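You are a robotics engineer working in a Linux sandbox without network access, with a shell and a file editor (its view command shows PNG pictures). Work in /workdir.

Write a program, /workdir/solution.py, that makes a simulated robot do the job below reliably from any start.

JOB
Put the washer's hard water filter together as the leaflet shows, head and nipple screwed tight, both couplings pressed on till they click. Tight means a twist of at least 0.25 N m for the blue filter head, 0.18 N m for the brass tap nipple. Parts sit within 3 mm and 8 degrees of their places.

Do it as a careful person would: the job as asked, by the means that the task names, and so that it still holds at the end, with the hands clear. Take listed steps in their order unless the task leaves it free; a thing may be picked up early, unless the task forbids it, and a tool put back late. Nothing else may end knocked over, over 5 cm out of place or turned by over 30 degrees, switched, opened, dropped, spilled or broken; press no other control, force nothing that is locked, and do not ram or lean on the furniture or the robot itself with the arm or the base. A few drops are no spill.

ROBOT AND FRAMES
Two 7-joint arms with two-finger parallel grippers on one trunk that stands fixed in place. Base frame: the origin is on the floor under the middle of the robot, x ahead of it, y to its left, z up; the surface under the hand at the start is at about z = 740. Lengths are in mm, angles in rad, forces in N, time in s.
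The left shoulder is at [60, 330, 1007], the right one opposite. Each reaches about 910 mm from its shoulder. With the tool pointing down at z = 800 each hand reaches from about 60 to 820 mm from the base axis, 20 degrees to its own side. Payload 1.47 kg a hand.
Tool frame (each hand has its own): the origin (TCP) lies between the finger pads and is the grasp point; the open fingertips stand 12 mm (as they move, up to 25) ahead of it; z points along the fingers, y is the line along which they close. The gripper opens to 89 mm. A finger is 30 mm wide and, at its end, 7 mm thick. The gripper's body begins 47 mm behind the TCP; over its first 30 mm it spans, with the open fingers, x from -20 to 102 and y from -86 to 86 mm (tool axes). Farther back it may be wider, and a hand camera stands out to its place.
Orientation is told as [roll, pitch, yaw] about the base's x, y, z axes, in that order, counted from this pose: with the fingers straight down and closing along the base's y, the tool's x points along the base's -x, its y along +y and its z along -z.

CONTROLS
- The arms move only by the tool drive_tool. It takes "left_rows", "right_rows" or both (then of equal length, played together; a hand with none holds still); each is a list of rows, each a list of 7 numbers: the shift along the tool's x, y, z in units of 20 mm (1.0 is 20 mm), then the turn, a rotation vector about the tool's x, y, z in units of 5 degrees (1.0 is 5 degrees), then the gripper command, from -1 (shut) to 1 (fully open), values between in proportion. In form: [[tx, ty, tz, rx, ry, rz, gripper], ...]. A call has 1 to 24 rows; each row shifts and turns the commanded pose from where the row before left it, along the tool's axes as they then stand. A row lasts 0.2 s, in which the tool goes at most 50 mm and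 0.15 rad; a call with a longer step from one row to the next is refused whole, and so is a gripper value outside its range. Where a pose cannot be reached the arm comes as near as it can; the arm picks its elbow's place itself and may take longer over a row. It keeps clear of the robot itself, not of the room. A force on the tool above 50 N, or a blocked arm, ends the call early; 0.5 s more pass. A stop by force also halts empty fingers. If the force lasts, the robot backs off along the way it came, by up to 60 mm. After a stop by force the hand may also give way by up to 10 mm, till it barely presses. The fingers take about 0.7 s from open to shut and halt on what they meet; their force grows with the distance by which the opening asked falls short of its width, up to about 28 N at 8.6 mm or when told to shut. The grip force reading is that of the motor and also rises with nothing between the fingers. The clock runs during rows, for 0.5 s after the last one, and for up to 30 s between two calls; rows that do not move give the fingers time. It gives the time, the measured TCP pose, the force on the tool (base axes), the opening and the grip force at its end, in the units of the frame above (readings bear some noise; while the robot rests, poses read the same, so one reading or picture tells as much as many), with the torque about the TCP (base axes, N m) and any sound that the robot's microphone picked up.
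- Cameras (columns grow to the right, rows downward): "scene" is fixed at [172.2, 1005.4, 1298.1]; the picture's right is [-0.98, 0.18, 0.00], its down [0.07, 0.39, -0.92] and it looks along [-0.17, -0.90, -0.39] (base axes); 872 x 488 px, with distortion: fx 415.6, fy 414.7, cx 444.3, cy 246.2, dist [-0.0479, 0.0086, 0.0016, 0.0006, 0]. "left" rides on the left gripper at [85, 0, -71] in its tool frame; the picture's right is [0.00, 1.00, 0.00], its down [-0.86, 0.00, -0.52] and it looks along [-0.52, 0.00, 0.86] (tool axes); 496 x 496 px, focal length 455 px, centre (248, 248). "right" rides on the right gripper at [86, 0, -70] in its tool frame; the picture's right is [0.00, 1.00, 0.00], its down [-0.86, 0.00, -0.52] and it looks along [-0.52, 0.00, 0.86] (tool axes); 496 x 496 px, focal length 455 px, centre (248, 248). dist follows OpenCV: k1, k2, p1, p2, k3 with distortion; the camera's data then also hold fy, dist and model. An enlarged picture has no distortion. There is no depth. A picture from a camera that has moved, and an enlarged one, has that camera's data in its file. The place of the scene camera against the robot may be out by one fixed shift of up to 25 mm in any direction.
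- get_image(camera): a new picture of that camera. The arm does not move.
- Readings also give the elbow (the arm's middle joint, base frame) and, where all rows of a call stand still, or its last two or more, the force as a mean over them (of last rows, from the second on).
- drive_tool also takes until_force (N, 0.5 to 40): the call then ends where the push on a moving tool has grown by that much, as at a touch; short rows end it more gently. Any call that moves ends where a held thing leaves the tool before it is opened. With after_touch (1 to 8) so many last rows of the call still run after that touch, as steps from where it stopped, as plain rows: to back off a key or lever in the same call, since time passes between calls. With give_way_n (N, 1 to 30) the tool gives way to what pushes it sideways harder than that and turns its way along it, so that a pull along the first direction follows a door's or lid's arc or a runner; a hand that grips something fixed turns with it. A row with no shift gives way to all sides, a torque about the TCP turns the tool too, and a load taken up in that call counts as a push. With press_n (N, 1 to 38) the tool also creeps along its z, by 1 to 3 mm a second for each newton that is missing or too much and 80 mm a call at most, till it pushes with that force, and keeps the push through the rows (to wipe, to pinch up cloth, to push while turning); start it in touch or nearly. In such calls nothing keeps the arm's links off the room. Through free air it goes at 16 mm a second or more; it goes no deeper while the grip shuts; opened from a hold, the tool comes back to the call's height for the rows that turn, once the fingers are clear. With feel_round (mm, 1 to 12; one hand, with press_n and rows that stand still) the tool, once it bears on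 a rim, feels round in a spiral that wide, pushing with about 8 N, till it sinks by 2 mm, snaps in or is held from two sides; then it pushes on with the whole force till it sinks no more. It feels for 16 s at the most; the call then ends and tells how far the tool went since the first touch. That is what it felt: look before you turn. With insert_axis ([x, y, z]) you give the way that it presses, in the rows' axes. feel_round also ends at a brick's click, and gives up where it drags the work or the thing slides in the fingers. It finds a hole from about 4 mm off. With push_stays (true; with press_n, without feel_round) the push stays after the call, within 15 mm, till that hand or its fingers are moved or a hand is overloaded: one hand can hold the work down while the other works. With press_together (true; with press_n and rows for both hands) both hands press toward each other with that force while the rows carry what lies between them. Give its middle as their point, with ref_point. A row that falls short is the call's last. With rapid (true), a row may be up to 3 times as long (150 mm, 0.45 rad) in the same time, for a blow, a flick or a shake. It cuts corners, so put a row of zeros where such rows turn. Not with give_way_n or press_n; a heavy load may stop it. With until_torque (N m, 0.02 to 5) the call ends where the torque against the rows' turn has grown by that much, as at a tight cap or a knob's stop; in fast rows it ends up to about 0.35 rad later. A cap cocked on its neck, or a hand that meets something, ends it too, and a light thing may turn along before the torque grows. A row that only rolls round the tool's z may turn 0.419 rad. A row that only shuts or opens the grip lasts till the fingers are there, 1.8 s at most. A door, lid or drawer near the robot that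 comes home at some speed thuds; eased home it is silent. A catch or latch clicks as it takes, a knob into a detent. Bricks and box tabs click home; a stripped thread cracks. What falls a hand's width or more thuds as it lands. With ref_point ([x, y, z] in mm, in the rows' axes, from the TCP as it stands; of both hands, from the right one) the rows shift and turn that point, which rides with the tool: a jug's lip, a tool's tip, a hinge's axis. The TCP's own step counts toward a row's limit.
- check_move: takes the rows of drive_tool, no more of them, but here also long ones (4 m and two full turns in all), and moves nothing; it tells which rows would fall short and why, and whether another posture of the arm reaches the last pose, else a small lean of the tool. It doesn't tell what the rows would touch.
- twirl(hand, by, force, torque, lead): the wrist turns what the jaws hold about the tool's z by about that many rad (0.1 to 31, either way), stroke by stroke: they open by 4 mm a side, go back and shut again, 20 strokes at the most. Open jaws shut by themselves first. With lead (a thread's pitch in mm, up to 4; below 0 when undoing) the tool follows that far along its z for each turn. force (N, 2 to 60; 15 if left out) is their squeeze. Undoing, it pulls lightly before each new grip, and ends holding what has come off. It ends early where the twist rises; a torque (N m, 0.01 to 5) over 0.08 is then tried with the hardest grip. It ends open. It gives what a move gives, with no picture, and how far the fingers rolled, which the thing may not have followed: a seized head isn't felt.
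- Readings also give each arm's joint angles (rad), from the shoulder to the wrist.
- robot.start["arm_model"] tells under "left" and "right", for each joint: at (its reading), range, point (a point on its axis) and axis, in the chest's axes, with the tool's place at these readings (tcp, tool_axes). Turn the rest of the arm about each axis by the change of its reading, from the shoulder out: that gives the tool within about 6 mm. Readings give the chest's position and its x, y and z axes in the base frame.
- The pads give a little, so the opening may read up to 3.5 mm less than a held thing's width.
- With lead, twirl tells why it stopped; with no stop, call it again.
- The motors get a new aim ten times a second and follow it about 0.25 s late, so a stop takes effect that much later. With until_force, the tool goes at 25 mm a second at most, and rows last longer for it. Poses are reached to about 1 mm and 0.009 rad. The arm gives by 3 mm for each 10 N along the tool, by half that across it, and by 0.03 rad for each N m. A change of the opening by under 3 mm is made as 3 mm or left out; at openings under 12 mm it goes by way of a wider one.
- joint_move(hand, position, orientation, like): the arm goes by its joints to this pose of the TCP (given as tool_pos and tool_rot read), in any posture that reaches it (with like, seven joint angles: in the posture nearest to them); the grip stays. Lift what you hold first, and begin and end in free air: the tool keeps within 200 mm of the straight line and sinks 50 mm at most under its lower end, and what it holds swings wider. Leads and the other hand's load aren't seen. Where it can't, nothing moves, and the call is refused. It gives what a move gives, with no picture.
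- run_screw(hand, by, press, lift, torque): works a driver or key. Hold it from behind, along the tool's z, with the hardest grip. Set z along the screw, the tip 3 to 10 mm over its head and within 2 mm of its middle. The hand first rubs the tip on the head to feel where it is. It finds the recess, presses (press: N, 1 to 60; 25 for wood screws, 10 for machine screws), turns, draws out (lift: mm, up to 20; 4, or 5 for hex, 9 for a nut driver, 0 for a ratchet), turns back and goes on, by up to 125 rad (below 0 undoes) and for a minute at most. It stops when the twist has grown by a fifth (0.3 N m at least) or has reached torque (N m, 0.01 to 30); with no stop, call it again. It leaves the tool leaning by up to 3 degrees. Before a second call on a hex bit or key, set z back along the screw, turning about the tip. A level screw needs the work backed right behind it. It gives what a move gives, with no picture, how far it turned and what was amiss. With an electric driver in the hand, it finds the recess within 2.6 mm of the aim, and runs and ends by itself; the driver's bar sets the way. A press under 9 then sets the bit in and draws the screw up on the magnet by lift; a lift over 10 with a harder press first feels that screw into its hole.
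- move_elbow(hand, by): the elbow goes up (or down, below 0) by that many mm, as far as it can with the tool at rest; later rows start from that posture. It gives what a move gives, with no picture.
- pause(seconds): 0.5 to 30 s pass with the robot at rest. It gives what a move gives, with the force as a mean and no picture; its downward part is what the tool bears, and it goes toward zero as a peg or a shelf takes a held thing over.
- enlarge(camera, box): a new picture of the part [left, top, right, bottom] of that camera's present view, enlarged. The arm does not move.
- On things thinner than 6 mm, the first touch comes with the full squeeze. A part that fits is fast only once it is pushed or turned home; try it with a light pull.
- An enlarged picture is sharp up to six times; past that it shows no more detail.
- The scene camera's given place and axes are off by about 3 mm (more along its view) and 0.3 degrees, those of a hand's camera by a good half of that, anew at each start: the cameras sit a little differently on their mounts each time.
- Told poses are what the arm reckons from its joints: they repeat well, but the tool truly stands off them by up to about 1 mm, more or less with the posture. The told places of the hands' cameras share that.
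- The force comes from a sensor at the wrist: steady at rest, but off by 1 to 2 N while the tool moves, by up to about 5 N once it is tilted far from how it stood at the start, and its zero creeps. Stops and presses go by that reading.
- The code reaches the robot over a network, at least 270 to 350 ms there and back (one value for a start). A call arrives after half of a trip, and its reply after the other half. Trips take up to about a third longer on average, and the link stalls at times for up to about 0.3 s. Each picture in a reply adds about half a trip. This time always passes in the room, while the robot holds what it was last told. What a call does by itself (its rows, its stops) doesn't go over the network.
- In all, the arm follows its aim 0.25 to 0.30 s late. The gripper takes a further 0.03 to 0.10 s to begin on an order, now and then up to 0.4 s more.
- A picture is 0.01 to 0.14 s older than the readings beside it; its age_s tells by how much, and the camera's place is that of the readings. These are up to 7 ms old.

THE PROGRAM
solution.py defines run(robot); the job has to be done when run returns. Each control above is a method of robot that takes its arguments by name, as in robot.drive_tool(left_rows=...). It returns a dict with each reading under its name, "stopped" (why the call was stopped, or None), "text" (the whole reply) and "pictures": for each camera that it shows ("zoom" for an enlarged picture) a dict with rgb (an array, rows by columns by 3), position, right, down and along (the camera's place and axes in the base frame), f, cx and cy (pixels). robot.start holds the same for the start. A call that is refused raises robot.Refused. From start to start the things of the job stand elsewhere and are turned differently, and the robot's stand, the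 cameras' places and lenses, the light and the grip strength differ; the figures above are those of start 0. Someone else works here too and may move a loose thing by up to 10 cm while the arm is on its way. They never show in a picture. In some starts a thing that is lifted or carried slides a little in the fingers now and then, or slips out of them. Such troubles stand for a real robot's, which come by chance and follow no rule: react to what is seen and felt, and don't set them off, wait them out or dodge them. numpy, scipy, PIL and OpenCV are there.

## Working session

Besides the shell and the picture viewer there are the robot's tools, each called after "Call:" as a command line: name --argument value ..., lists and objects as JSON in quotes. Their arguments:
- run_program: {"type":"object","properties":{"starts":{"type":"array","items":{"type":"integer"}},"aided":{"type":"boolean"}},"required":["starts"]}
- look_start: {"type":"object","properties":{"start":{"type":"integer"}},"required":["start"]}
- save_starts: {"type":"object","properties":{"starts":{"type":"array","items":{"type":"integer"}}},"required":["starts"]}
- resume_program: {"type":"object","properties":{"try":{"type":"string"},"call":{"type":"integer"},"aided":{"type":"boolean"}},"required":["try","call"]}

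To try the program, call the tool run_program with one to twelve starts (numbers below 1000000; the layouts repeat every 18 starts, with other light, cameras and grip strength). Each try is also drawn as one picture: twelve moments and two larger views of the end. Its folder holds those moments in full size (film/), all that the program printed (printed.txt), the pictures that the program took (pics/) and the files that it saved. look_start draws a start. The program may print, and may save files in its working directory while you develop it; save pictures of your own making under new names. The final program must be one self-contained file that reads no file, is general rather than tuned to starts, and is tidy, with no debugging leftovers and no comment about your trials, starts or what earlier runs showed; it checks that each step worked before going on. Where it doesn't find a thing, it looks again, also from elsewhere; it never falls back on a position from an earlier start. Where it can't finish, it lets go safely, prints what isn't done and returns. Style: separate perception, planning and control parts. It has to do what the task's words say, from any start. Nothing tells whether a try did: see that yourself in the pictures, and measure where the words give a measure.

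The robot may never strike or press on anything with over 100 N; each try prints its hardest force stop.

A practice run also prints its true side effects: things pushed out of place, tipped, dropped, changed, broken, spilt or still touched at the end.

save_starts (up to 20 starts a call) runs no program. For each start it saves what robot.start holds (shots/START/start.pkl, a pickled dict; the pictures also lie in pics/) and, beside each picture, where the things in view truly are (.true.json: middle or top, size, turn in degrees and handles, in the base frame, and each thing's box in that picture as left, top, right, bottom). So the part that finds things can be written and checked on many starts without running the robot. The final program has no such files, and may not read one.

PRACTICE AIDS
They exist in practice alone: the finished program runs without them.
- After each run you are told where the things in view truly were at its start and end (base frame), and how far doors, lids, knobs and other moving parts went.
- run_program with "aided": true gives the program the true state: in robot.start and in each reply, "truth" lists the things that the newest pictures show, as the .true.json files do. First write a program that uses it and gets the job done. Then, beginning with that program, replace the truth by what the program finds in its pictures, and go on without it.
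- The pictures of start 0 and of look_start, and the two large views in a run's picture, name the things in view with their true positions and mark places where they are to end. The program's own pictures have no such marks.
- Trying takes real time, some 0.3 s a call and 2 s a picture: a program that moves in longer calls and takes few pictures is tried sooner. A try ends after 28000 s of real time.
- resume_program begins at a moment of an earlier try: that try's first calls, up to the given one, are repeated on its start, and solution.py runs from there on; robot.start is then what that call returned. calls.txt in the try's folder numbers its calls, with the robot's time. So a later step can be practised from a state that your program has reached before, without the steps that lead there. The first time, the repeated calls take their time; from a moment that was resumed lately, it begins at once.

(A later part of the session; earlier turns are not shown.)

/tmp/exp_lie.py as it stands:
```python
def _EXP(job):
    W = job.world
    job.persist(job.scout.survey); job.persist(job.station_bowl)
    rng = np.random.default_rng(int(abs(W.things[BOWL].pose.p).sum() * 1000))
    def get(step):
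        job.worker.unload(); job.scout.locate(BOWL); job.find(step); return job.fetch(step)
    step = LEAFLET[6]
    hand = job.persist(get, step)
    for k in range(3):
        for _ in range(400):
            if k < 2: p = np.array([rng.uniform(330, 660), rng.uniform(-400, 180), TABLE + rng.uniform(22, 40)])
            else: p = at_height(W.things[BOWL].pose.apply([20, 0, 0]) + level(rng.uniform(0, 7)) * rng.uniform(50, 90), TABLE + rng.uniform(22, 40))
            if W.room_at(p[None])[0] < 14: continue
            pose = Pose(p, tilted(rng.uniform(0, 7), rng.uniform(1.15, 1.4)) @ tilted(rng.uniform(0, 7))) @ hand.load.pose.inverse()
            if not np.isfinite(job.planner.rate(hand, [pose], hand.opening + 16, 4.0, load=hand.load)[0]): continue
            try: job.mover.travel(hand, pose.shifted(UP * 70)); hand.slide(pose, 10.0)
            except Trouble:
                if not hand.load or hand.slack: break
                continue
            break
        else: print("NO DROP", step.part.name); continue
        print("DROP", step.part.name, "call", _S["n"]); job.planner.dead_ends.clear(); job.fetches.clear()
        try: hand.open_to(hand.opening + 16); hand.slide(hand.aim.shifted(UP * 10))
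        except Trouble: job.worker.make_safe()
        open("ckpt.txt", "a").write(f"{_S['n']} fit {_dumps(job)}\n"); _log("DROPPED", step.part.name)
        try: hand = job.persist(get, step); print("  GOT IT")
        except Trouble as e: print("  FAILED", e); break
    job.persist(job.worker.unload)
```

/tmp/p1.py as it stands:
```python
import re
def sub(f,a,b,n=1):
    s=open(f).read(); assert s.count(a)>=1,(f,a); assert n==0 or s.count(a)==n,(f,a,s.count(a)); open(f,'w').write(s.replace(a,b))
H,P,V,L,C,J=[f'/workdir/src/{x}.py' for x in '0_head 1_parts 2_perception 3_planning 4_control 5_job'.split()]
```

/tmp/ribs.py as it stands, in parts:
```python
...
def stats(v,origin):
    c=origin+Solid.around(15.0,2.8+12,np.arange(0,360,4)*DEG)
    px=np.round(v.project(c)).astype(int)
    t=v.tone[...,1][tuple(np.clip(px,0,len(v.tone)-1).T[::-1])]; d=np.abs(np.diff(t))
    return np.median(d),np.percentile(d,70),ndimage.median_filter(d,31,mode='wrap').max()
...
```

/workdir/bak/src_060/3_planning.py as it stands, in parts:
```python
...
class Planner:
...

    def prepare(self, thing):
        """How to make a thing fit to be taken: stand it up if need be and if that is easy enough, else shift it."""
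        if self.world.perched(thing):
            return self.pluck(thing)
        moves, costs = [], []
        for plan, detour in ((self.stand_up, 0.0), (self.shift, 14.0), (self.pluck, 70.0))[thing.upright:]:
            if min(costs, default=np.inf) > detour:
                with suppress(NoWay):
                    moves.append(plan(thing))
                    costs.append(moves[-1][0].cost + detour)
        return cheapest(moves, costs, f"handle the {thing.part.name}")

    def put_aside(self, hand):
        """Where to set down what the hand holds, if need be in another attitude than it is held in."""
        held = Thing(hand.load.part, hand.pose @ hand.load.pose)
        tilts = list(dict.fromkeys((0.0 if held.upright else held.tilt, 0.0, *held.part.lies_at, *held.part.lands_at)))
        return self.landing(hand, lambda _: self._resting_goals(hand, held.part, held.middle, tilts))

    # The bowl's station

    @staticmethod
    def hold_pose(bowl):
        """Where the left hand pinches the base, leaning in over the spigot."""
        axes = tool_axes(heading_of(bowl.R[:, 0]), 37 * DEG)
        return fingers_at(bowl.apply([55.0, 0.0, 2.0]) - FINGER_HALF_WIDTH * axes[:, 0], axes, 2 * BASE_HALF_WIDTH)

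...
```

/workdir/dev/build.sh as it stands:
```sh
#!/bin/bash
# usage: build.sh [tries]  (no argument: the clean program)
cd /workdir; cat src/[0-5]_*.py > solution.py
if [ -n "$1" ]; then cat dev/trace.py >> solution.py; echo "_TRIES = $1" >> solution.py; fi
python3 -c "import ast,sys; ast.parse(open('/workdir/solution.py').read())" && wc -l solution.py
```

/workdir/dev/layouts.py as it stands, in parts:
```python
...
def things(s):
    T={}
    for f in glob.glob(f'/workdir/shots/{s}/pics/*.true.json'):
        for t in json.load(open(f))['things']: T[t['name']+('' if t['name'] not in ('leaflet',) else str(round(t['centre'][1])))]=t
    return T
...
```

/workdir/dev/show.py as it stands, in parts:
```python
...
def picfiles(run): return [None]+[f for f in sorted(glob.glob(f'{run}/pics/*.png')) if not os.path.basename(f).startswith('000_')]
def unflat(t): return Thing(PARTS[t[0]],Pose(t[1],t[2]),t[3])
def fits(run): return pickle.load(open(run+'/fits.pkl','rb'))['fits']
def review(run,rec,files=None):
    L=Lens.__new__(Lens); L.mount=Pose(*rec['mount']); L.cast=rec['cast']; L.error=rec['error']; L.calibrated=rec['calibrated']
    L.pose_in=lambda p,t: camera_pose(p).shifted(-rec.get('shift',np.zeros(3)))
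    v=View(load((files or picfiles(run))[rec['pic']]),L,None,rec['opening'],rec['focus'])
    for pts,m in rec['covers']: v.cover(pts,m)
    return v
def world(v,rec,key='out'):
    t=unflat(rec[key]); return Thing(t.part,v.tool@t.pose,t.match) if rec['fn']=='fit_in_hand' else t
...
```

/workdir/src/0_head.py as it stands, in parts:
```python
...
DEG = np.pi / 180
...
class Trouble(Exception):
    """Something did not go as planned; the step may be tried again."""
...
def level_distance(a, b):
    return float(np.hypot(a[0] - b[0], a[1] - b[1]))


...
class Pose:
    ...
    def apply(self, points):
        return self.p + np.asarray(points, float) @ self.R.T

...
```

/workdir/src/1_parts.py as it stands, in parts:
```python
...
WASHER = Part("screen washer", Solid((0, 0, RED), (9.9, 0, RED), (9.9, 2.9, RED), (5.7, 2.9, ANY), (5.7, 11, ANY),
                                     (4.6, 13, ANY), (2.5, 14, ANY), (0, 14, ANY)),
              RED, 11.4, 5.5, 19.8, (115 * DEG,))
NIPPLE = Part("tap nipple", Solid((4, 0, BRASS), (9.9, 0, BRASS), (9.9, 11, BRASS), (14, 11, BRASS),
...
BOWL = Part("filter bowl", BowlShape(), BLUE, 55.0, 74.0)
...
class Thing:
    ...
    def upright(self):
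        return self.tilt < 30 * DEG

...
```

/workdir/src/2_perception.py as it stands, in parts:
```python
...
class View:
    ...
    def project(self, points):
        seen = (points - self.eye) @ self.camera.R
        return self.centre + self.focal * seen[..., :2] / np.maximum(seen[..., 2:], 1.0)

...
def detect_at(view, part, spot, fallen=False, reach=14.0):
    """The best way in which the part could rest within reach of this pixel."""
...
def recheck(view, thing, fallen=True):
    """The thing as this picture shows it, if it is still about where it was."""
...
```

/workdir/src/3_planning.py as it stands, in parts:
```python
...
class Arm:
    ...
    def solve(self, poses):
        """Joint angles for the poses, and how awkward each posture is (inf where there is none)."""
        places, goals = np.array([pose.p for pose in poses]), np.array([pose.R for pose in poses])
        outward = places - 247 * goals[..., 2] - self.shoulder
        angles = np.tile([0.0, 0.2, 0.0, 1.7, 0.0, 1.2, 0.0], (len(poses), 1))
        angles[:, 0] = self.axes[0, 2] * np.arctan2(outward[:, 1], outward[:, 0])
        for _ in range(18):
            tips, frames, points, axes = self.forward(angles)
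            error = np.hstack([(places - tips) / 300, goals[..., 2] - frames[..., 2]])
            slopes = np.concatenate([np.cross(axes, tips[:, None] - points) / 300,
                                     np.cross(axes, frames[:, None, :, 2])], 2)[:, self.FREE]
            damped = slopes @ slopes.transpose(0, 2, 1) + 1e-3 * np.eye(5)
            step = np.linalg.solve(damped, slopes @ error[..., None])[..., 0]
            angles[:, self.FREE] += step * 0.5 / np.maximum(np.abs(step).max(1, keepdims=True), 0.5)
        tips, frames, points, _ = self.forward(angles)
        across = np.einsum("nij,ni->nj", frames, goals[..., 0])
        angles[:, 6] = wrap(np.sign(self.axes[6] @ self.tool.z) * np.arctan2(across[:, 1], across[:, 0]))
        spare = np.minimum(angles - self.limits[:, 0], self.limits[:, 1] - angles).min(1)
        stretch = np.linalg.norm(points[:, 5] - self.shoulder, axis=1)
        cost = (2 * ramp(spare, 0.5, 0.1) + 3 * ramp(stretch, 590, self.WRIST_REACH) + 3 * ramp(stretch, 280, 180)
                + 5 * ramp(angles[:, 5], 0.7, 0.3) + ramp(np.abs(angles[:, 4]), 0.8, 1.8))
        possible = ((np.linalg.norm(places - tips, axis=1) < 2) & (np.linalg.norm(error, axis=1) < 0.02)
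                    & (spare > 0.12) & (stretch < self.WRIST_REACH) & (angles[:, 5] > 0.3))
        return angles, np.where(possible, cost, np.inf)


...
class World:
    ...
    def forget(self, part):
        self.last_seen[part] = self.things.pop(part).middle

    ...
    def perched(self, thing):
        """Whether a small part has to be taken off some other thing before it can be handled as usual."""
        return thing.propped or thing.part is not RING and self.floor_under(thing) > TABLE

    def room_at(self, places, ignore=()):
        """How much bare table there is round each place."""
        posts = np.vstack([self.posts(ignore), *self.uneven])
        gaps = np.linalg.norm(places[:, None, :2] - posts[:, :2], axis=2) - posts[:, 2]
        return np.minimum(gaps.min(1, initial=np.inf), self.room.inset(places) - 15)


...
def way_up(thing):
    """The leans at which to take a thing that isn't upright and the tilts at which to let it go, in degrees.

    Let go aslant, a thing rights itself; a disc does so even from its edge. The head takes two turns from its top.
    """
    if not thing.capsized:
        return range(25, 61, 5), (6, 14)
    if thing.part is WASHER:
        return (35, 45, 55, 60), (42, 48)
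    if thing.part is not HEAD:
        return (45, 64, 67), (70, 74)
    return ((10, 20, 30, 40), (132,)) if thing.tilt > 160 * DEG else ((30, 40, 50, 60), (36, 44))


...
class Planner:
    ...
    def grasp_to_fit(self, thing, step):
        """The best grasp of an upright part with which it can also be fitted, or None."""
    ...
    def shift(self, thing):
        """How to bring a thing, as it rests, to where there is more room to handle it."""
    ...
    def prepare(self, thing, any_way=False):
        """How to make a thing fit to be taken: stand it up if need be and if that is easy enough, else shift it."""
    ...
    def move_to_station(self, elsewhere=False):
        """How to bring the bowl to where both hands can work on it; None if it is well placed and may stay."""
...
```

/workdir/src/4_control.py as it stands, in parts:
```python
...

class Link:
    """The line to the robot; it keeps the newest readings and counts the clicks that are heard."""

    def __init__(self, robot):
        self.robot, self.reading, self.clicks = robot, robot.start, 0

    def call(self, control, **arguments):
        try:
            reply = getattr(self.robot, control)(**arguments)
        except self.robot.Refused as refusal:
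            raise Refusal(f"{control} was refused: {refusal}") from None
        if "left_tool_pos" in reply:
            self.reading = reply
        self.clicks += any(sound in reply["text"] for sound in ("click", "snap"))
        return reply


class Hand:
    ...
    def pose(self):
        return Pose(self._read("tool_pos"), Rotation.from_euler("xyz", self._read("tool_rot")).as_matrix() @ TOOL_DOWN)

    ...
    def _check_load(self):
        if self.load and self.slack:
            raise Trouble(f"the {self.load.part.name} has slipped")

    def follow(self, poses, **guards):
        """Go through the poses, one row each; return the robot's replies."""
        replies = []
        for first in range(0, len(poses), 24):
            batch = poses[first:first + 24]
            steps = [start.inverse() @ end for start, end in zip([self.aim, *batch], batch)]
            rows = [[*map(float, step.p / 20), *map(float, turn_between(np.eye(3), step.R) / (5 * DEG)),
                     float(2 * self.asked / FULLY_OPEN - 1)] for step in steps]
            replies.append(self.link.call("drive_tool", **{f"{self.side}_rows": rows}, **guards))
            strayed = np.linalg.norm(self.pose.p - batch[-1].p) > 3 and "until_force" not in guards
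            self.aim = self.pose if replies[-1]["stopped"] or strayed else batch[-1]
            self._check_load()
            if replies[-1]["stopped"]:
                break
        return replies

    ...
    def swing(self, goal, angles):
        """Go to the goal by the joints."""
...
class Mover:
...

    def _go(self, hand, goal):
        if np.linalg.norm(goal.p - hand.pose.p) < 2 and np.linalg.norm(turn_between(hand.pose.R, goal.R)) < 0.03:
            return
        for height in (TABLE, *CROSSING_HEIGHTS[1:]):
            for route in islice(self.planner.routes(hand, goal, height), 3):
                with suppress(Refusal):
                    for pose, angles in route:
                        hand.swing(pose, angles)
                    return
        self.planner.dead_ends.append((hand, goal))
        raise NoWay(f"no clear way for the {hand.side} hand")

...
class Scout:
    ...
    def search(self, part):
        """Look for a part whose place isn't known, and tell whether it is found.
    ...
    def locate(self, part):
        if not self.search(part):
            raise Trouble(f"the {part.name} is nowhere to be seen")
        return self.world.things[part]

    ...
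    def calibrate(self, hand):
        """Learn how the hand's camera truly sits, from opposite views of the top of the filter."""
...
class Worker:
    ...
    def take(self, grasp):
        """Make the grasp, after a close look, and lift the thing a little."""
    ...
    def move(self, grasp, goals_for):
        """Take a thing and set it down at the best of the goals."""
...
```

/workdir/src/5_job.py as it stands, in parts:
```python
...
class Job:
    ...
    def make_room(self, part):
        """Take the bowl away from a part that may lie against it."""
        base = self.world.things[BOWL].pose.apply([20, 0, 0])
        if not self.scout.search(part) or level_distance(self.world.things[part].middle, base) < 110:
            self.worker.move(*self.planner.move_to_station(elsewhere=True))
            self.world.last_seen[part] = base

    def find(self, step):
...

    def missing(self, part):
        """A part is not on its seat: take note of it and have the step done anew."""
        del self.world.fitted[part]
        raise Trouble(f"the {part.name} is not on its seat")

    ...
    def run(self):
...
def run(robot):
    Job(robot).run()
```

View /tmp/a.png

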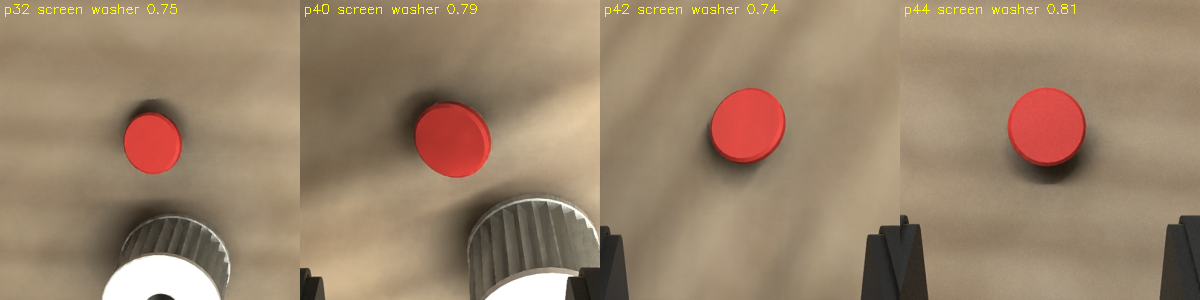

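```bash
cd /workdir; grep -m2 joint_move runs/059_start312/calls.txt | cut -c1-400; python3 - <<'E'
import glob,re,ast,numpy as np
A=[]
for f in glob.glob('/workdir/runs/05[39]_start*/calls.txt')+glob.glob('/workdir/runs/060_start*/calls.txt'):
    for l in open(f):
        m=re.search(r'like\W+\[([^\]]*)\]',l)
        if m: A.append([float(x) for x in m.group(1).split(',')])
A=np.array(A); print(A.shape)
if len(A): print(np.percentile(A[:,0],[50,90,99,99.9,100]))
E
grep -h REFUSED runs/05[39]_start*/log.txt | cut -c1-170 | head -20; grep -ho "dq[0-9.]*" runs/05[39]_start*/log.txt runs/060_start*/log.txt | sort | tail -8
```

```text
1 5.8 s joint_move
2 7.3 s joint_move
(0,)
 379  873.6 REFUSED joint_move right [ 560.  -341.4  835. ] [-0.  56.5 90. ] [ 0.3  0.6  0.   1.9 -0.9  1.3  2.5] it found no way there; nothing moved
 379  873.6 REFUSED joint_move right [ 560.  -341.4  875. ] [-0.  56.5 90. ] [ 0.4  0.5  0.   1.9 -0.9  1.4  2.4] it found no way there; nothing moved
 380  876.1 REFUSED joint_move right [ 560.  -341.4  800.2] [-0.  56.5 90. ] [ 0.3  0.6  0.   1.9 -1.   1.3  2.5] it found no way there; nothing moved
 313  752.7 REFUSED joint_move right [ 560. -222.  835.] [ 0.  56.4 90. ] [ 0.6  0.7  0.   1.6 -0.8  1.5  2.5] it found no way there; nothing moved
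 313  752.7 REFUSED joint_move right [ 560. -222.  875.] [ 0.  56.4 90. ] [ 0.6  0.6  0.   1.6 -0.8  1.6  2.4] it found no way there; nothing moved
 314  755.2 REFUSED joint_move right [ 560.  -222.   799.8] [ 0.  56.4 90. ] [ 0.6  0.8  0.   1.6 -0.8  1.5  2.5] it found no way there; nothing moved
 367  840.6 REFUSED joint_move right [ 580.  -260.9  835. ] [ 0.  56.1 90. ] [ 0.5  0.7  0.   1.6 -0.8  1.5  2.4] it found no way there; nothing moved
 367  840.6 REFUSED joint_move right [ 580.  -260.9  875. ] [ 0.  56.1 90. ] [ 0.5  0.6  0.   1.6 -0.8  1.5  2.4] it found no way there; nothing moved
 368  843.2 REFUSED joint_move right [ 580.  -260.9  801.1] [ 0.  56.1 90. ] [ 0.5  0.8  0.   1.6 -0.8  1.4  2.5] it found no way there; nothing moved
 325  791.9 REFUSED joint_move right [ 448.4 -194.6  803.9] [  0.  -36.5 120. ] [0.1 0.3 0.  2.2 0.7 1.  0.6] it found no way there; nothing moved
 326  794.4 REFUSED joint_move right [ 448.4 -194.6  803.9] [  0.  -36.5 120. ] [0.1 0.3 0.  2.2 0.7 1.  0.6] it found no way there; nothing moved
 326  794.4 REFUSED joint_move right [ 448.4 -194.6  835. ] [  0.  -36.5 120. ] [0.1 0.2 0.  2.2 0.6 1.1 0.7] it found no way there; nothing moved
 327  796.6 REFUSED joint_move right [ 448.4 -194.6  875. ] [  0.  -36.5 120. ] [0.1 0.1 0.  2.2 0.6 1.2 0.8] it found no way there; nothing moved
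 328  798.1 REFUSED joint_move right [ 448.4 -194.6  925. ] [  0.  -36.5 120. ] [0.  0.1 0.  2.1 0.6 1.3 0.8] it found no way there; nothing moved
 352  769.0 REFUSED joint_move right [ 586.3 -409.   800.7] [   0.   -29.5 -120. ] [ 0.   0.6  0.   1.7 -0.5  1.2 -0.8] it found no way there; nothing moved
 353  771.4 REFUSED joint_move right [ 586.3 -409.   800.7] [   0.   -29.5 -120. ] [ 0.   0.6  0.   1.7 -0.5  1.2 -0.8] it found no way there; nothing moved
 354  773.0 REFUSED joint_move right [ 586.3 -409.   800.7] [   0.   -29.5 -120. ] [ 0.   0.6  0.   1.7 -0.5  1.2 -0.8] it found no way there; nothing moved
 474 1093.0 REFUSED joint_move right [ 509.1 -215.8  835. ] [  0.   55.4 -60. ] [-0.1  0.6  0.   1.8  0.7  1.5 -2.5] it found no way there; nothing moved
 403  947.5 REFUSED joint_move right [ 528.2 -174.2  804.6] [  0.  -32.5 120. ] [0.1 0.5 0.  1.9 0.6 1.1 0.8] it found no way there; nothing moved
 403  947.5 REFUSED joint_move right [ 528.2 -174.2  835. ] [  0.  -32.5 120. ] [0.1 0.4 0.  1.9 0.6 1.1 0.8] it found no way there; nothing moved
dq0.24
dq0.26
dq0.27
dq0.31
dq0.45
dq0.67
dq1.02
dq1.70
```

```bash
cd /workdir; grep -E "dq(0\.[4-9]|[1-9])" runs/05[39]_start*/log.txt runs/06[01]_start*/log.txt | cut -c1-230; cat runs/05[39]_start*/log.txt | grep -c " joint "
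```

```text
runs/059_start319/log.txt:  70  147.0     L joint [578.3, 83.5, 865.6] h-164 l1 dq0.67 F [1.5, -0.5, 4.5] T [0.05, 0.18, 0.02] o 6.4 stopped (left hand): the held thing left the tool; the commanded pose is now the measured one
runs/059_start323/log.txt: 271  586.1     R joint [354.5, 15.2, 953.7] h146 l24 dq0.45 F [0.5, -0.3, -0.2] T [0.04, 0.04, -0.03] o 88.9 
runs/060_start2/log.txt: 122  266.7     R joint [621.2, -114.9, 856.6] h57 l8 dq1.02 F [-0.4, 0.9, 0.6] T [-0.07, -0.02, 0.02] o 11.3 stopped (right hand): the held thing left the tool; the commanded pose is now the measured one
runs/060_start5/log.txt:  52  118.2     R joint [705.8, -173.7, 801.8] h-12 l2 dq1.70 F [-0.2, 0.5, 1.0] T [-0.04, -0.07, 0.01] o 3.2 stopped (right hand): the held thing left the tool; the commanded pose is now the measured one
runs/061_start0/log.txt:  36   86.3     R joint [518.2, -92.0, 953.9] h-49 l1 dq0.93 F [-1.0, 2.4, 3.1] T [-0.22, -0.11, -0.01] o 43.9 stopped (right hand): the held thing left the tool; the commanded pose is now the measured one
runs/061_start16/log.txt:  79  163.1     R joint [402.4, -178.0, 988.1] h2 l13 dq2.06 F [-0.6, 0.2, 0.1] T [-0.02, -0.07, 0.0] o 11.2 the right forearm leant on something, up to 26 N | stops so far: 1 | stopped (right hand): the a
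runs/061_start16/log.txt:  80  165.5     R joint [404.1, -184.2, 978.4] h5 l12 dq2.38 F [-0.4, 0.3, -0.6] T [-0.02, -0.08, 0.0] o 11.2 the right forearm leant on something, up to 71 N | hardest press of base, trunk or arm so far: 
runs/061_start16/log.txt: 119  246.5     R joint [288.3, 220.8, 1050.6] h84 l68 dq0.42 F [0.5, -0.2, 0.5] T [0.0, 0.1, 0.07] o 11.2 hardest press of base, trunk or arm so far: 70 N | stops so far: 2
1176
```

```bash
cd /workdir; python3 - <<'E'
exec(open('/tmp/p1.py').read())
sub(P,"RED, 11.4, 5.5, 19.8, (115 * DEG,))","RED, 11.4, 5.5, 19.8, (115 * DEG,), (159 * DEG, np.pi))")
sub(L,'''        return (35, 45, 55, 60), (42, 48)
''','''        return ((10, 20, 30, 40), (115,)) if thing.tilt > 140 * DEG else ((40, 50, 60), (34, 39))
''')
sub(L,"The head takes two turns from its top.","From their tops, head and washer take two turns.")
sub(L,'''    Let go aslant, a thing rights itself; a disc does so even from its edge. From their tops, head and washer take two turns.
''','''    Let go aslant, a thing rights itself; a disc does so even from its edge.
    From their tops, the head and the washer take two turns.
''')
sub(L,"& (spare > 0.12) & (stretch < self.WRIST_REACH) & (angles[:, 5] > 0.3))","& (spare > 0.12) & (stretch < self.WRIST_REACH) & (angles[:, 5] > 0.3) & (angles[:, 0] < 1.32))")
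sub(J,'''        """Take the bowl away from a part that may lie against it."""
        base = self.world.things[BOWL].pose.apply([20, 0, 0])
        if not self.scout.search(part) or level_distance(self.world.things[part].middle, base) < 110:
            self.worker.move(*self.planner.move_to_station(elsewhere=True))
            self.world.last_seen[part] = base
''','''        """Take the bowl, or else the nearest loose part, away from a part that may lie against it."""
        base = self.world.things[BOWL].pose.apply([20, 0, 0])
        if not self.scout.search(part) or level_distance(self.world.things[part].middle, base) < 110:
            self.worker.move(*self.planner.move_to_station(elsewhere=True))
            self.world.last_seen[part] = base
        else:
            for neighbour in self.world.neighbours(part)[:1]:
                self.worker.move(*self.planner.shift(neighbour))
''')
sub(L,'''    def room_at(self, places, ignore=()):
''','''    def neighbours(self, part):
        """The loose parts close round this one, the nearest first."""
        gaps = {other: level_distance(thing.middle, self.things[part].middle) - other.shape.radius
                for other, thing in self.things.items() if other not in (part, BOWL)}
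        return [self.things[other] for other in sorted(gaps, key=gaps.get) if gaps[other] < 60]

    def room_at(self, places, ignore=()):
''')
E
sed -n '/def fetch/,/does not stay upright/p' src/5_job.py; cat dev/pt.py; ls dev
```

```text
    def fetch(self, step):
        """Get the part into a hand, upright; stand it up or shift it first if it needs that."""
        for _ in range(4):
            thing = self.scout.locate(step.part)
            grasp = self.planner.grasp_to_fit(thing, step) if thing.upright and not self.world.perched(thing) else None
            if grasp:
                self.scout.calibrate(grasp.hand)
                self.worker.take(grasp)
                return grasp.hand
            try:
                grasp, goals_for = self.planner.prepare(thing, any_way=self.fetches[step.part] >= self.PATIENCE)
            except NoWay:
                self.world.forget(step.part)
                raise
            if step.part is WASHER:
                self.scout.calibrate(grasp.hand)
            self.worker.move(grasp, goals_for)
        raise Trouble(f"the {step.part.name} does not stay upright")
import json,glob,time,sys
from PIL import Image
for f in ('0_head','1_parts','2_perception'): exec(compile(open(f'/workdir/src/{f}.py').read(),f,'exec'))
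np.set_printoptions(precision=2,suppress=True,linewidth=180)
def load(path):
    d=json.load(open(path.replace('.png','.json')))
    d={k:(np.array(v,float) if isinstance(v,list) else v) for k,v in d.items()}
    d['rgb']=np.array(Image.open(path).convert('RGB')); return d
_a=np.array([-.518,0,.855]); _a/=np.linalg.norm(_a); _r=np.array([0,1.,0])
MOUNT=Pose(np.array([85.,0,-71]),np.column_stack([_r,np.cross(_a,_r),_a]))
def mklens(path):
    p=load(path); L=Lens(p,camera_pose(p)@MOUNT.inverse()); L.learn_cast(p); return L
def mkview(path,focus=None,opening=89,lens=None):
    p=load(path); cam=camera_pose(p); L=lens or mklens(path)
    if focus is None: focus=cam.p+cam.z*(750-cam.p[2])/cam.z[2]
    return View(p,L,cam@MOUNT.inverse(),opening,focus)
TN={'steel strainer':STRAINER,'white pleated cartridge':WHITE_CARTRIDGE,'green divider':DIVIDER,'orange descaler cartridge':ORANGE_CARTRIDGE,'black sealing ring':RING,'blue filter head':HEAD,'red screen washer':WASHER,'brass tap nipple':NIPPLE,'yellow hose coupling':YELLOW_COUPLING,'grey hose coupling':GREY_COUPLING,'clear filter bowl':BOWL}
def centre(t): return t.middle+(20*t.pose.R[:,0] if t.part is BOWL else 0)
def overlay(v,things,k=1):
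    im=cv2.resize(np.clip(v.rgb*.9,0,255).astype(np.uint8),None,fx=k,fy=k,interpolation=cv2.INTER_CUBIC)
    for t in things:
        f=t.part.shape.features(t.pose,v.eye)
        for p in (v.project(f.edges)+.5)*k-.5: cv2.circle(im,(int(round(p[0])),int(round(p[1]))),0,(255,0,255),-1)
    return im
ab.py
against.py
base.py
base2.py
build.sh
calib.py
capsized.py
ck.py
col.py
fake.py
geo0.py
layouts.py
lg.sh
mk.py
mont.py
moved.py
multi.py
pt.py
resume.sh
rooms.pkl
sheet.py
show.py
solid0.py
stats.py
t1.py
t2.py
trace.py
tri.py
tri.sh
```

```bash
cd /workdir; python3 - <<'E'
exec(open('/tmp/p1.py').read())
s=open(J).read()
a=s.index("    def fetch(self, step):"); b=s.index("    def missing(self, part):")
s=s[:a]+'''    def prepare(self, thing):
        """Stand a part up, or shift it to where that or taking it is easier."""
        try:
            grasp, goals_for = self.planner.prepare(thing, any_way=self.fetches[thing.part] >= self.PATIENCE)
        except NoWay:
            self.world.forget(thing.part)
            raise
        if thing.part is WASHER:
            self.scout.calibrate(grasp.hand)
        self.worker.move(grasp, goals_for)

    def fetch(self, step):
        """Get the part into a hand, upright."""
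        for _ in range(8):
            thing = self.scout.locate(step.part)
            grasp = self.planner.grasp_to_fit(thing, step) if thing.upright and not self.world.perched(thing) else None
            with suppress(Replan):
                if grasp:
                    self.scout.calibrate(grasp.hand)
                    self.worker.take(grasp)
                    return grasp.hand
                self.prepare(thing)
        raise Trouble(f"the {step.part.name} does not stay upright")

'''+s[b:]
open(J,'w').write(s)
sub(C,'''class Link:
''','''class Blocked(Trouble):
    """An arm met something on its way."""


class Link:
''')
sub(C,'''        self._check_load()
        if reply["stopped"]:
            raise Trouble(reply["stopped"])
''','''        self._check_load()
        if reply["stopped"]:
            raise (Trouble if "left the tool" in reply["stopped"] else Blocked)(reply["stopped"])
''')
sub(C,'''    def _go(self, hand, goal):
''','''    def _follow(self, hand, route):
        """Go along a route; if something is in the way, go back to the last stop."""
        for stop in route:
            last_stop = hand.pose, hand.joints
            try:
                hand.swing(*stop)
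            except Blocked:
                self.planner.dead_ends.append((hand, route[-1][0]))
                hand.swing(*last_stop)
                raise

    def _go(self, hand, goal):
''')
sub(C,'''                    for pose, angles in route:
                        hand.swing(pose, angles)
                    return
''','''                    return self._follow(hand, route)
''')
E
cat dev/ab.py | head -40; cat dev/show.py
```

```text
"""ab.py 'filter expr' runs...: rerun recorded fits with the current source"""
exec(open('/workdir/dev/stats.py').read().rsplit("if __name__",1)[0])
S=defaultdict(list)
for run,F,r in recs(sys.argv[2:]):
    name,fn,old=r['out'][0],r['fn'],r['out'][3]
    if not r['truth'] or not eval(sys.argv[1]): continue
    v=review(run,r,F); o=globals()[fn](v,unflat(r["thing"]),*(r["args"] if fn!="identify" else [[s.part for s in LEAFLET],False]))
    e0,e=err_of(v,r,unflat(r['out'])),err_of(v,r,o)
    if np.linalg.norm(e0)>5 or o.part.name!=name:
        print('  other',run[-11:],r['pic'],fn,name,f'{old:.2f} ->',o.part.name,f'{o.match:.2f}',e0.round(1),e.round(1)); continue
    S[name,fn,'up' if r['truth']['tilt']<30 else 'ly'].append((round(o.match,2),run[-2:],r['pic'],old,np.linalg.norm(e0),np.linalg.norm(e)))
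for k in sorted(S):
    v=sorted(S[k]); a=np.array([x[3:] for x in v])
    print(*k,len(v),f'med {np.median(a[:,0]):.2f}->',v[len(v)//2][0],f'min {a[:,0].min():.2f}->',' '.join(f'{x[0]}/{x[1]}p{x[2]}' for x in v[:3]),f'err {a[:,1].mean():.2f}/{a[:,1].max():.1f} -> {a[:,2].mean():.2f}/{a[:,2].max():.1f}')
"""show.py run pics... [-s size] [-c cols] [-n no overlay]"""
import pickle,argparse,os
exec(open('/workdir/dev/pt.py').read())
PARTS={p.name:p for p in list(globals().values()) if isinstance(p,Part)}
def picfiles(run): return [None]+[f for f in sorted(glob.glob(f'{run}/pics/*.png')) if not os.path.basename(f).startswith('000_')]
def unflat(t): return Thing(PARTS[t[0]],Pose(t[1],t[2]),t[3])
def fits(run): return pickle.load(open(run+'/fits.pkl','rb'))['fits']
def review(run,rec,files=None):
    L=Lens.__new__(Lens); L.mount=Pose(*rec['mount']); L.cast=rec['cast']; L.error=rec['error']; L.calibrated=rec['calibrated']
    L.pose_in=lambda p,t: camera_pose(p).shifted(-rec.get('shift',np.zeros(3)))
    v=View(load((files or picfiles(run))[rec['pic']]),L,None,rec['opening'],rec['focus'])
    for pts,m in rec['covers']: v.cover(pts,m)
    return v
def world(v,rec,key='out'):
    t=unflat(rec[key]); return Thing(t.part,v.tool@t.pose,t.match) if rec['fn']=='fit_in_hand' else t
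def sheet(ims,cols,size,labels=None):
    rows=(len(ims)+cols-1)//cols; S=np.zeros((rows*size,cols*size,3),np.uint8)
    for i,im in enumerate(ims):
        im=cv2.resize(im,(size,size),interpolation=cv2.INTER_AREA)
        if labels: cv2.putText(im,labels[i],(3,13),0,.45,(255,255,0),1)
        S[i//cols*size:][:size,i%cols*size:][:,:size]=im
    Image.fromarray(S).save('/tmp/a.png')
if __name__=='__main__':
    a=argparse.ArgumentParser(); a.add_argument('run'); a.add_argument('p',nargs='+'); a.add_argument('-s',type=int,default=400); a.add_argument('-c',type=int,default=4); a.add_argument('-n',action='store_true'); a=a.parse_args()
    ims=[];labs=[]; run=a.run
    for p in a.p:
        if not p.isdigit(): run=p; continue
        run=glob.glob(f'/workdir/runs/{run}')[0] if not run.startswith('/') else run
        F=picfiles(run); r=[r for r in fits(run) if r['pic']==int(p)]
        if r:
            v=review(run,r[-1],F); ims.append(overlay(v,[] if a.n else [world(v,r[-1])])); labs.append(f"p{p} {r[-1]['out'][0]} {r[-1]['out'][3]:.2f}")
        else: ims.append(load(F[int(p)])['rgb']); labs.append(f'p{p}')
    sheet(ims,min(a.c,len(ims)),a.s,labs)
```

```bash
cd /workdir; cat > /tmp/wash.py <<'E'
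exec(open('/workdir/dev/stats.py').read().rsplit("if __name__",1)[0])
from collections import Counter
from multiprocessing import Pool
import os
def one(run):
    F=picfiles(run); out=[]
    for r in fits(run):
        if r['out'][0]!='screen washer' or r['fn'] not in('recheck','identify'): continue
        tt=r['truth']['tilt'] if r['truth'] else 0
        v=review(run,r,F); t=unflat(r['thing'])
        if t.part is not WASHER: t=unflat(r['out'])
        o=recheck(v,t,True)
        a=detect_at(v,WASHER,v.project(t.middle),True)
        e=level_distance(o.middle,r['truth']['centre']) if r['truth'] else -1
        out.append((round(tt/20)*20,r['fn'],round(o.tilt/DEG/20)*20,round(a.tilt/DEG/20)*20,o.match,e,run[-12:],r['pic']))
    return out
runs=sorted(glob.glob('/workdir/runs/059_start*')+glob.glob('/workdir/runs/061_start*')+glob.glob('/workdir/runs/053_start*'))
with Pool(os.cpu_count()) as p: R=sum(p.map(one,runs),[])
G=defaultdict(list)
for x in R: G[x[:4]].append(x[4:])
for k in sorted(G): v=G[k]; print(k,len(v),f'm{np.median([x[0] for x in v]):.2f} err {np.median([x[1] for x in v]):.1f}/{max(x[1] for x in v):.1f}',[x[2:] for x in v[:3]] if k[0]!=k[2] or k[0]!=k[3] else '')
E
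time python3 /tmp/wash.py; nproc
```

```text
2multiprocessing.pool.RemoteTraceback: 
"""
Traceback (most recent call last):
  File "/tmp/wash.py", line 7, in one
    for r in fits(run):
             ~~~~^^^^^
  File "<string>", line 7, in fits
FileNotFoundError: [Errno 2] No such file or directory: '/workdir/runs/053_start305/fits.pkl'
"""

The above exception was the direct cause of the following exception:

Traceback (most recent call last):
  File "/tmp/wash.py", line 18, in <module>
    with Pool(os.cpu_count()) as p: R=sum(p.map(one,runs),[])
                                          ~~~~~^^^^^^^^^^
FileNotFoundError: [Errno 2] No such file or directory: '/workdir/runs/053_start305/fits.pkl'

real	1m10.270s
user	1m45.267s
sys	0m0.602s
```

```bash
cd /workdir; sed -i "s#^with Pool#runs=[r for r in runs if os.path.exists(r+'/fits.pkl') and '053' not in r]\nwith Pool#" /tmp/wash.py; time python3 /tmp/wash.py
```

```text
(0, 'identify', 0, 0) 43 m0.82 err 0.4/6.3 
(0, 'identify', 0, 180) 1 m0.39 err -1.0/-1.0 [('059_start318', 13)]
(0, 'identify', 40, 40) 18 m0.80 err -1.0/-1.0 [('059_start322', 75), ('059_start322', 77), ('059_start322', 79)]
(0, 'recheck', 0, 0) 42 m0.82 err 0.6/1.6 
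(0, 'recheck', 140, 140) 1 m0.47 err 12.2/12.2 [('/061_start14', 32)]
(120, 'identify', 120, 120) 20 m0.80 err 1.8/3.5 
(120, 'identify', 120, 160) 1 m0.65 err 5.4/5.4 [('s/061_start8', 48)]
(120, 'recheck', 120, 120) 17 m0.74 err 1.4/2.7 
(120, 'recheck', 120, 180) 1 m0.83 err 2.4/2.4 [('/061_start14', 43)]
(120, 'recheck', 160, 160) 2 m0.81 err 5.9/6.8 [('/061_start16', 52), ('s/061_start8', 30)]
(160, 'identify', 160, 160) 6 m0.84 err 1.0/1.4 
(160, 'recheck', 120, 120) 3 m0.59 err 7.1/9.1 [('s/061_start0', 47), ('/061_start16', 58), ('/061_start16', 60)]
(160, 'recheck', 160, 160) 62 m0.88 err 1.4/4.2 
(160, 'recheck', 160, 180) 1 m0.86 err 1.6/1.6 [('s/061_start0', 46)]
real	0m58.683s
user	1m45.676s
sys	0m0.529s
```

```bash
cd /workdir; sed -i 's/if not np.isfinite(job.planner.rate(hand, \[pose\], hand.opening + 16, 4.0, load=hand.load)\[0\]): continue/if not job.planner.rate(hand, [pose], hand.opening + 16, 4.0, load=hand.load)[0] < 14: continue/' /tmp/exp_lie.py; dev/build.sh 7; cat /tmp/exp_lie.py >> solution.py
```

```text
2662 solution.py
```

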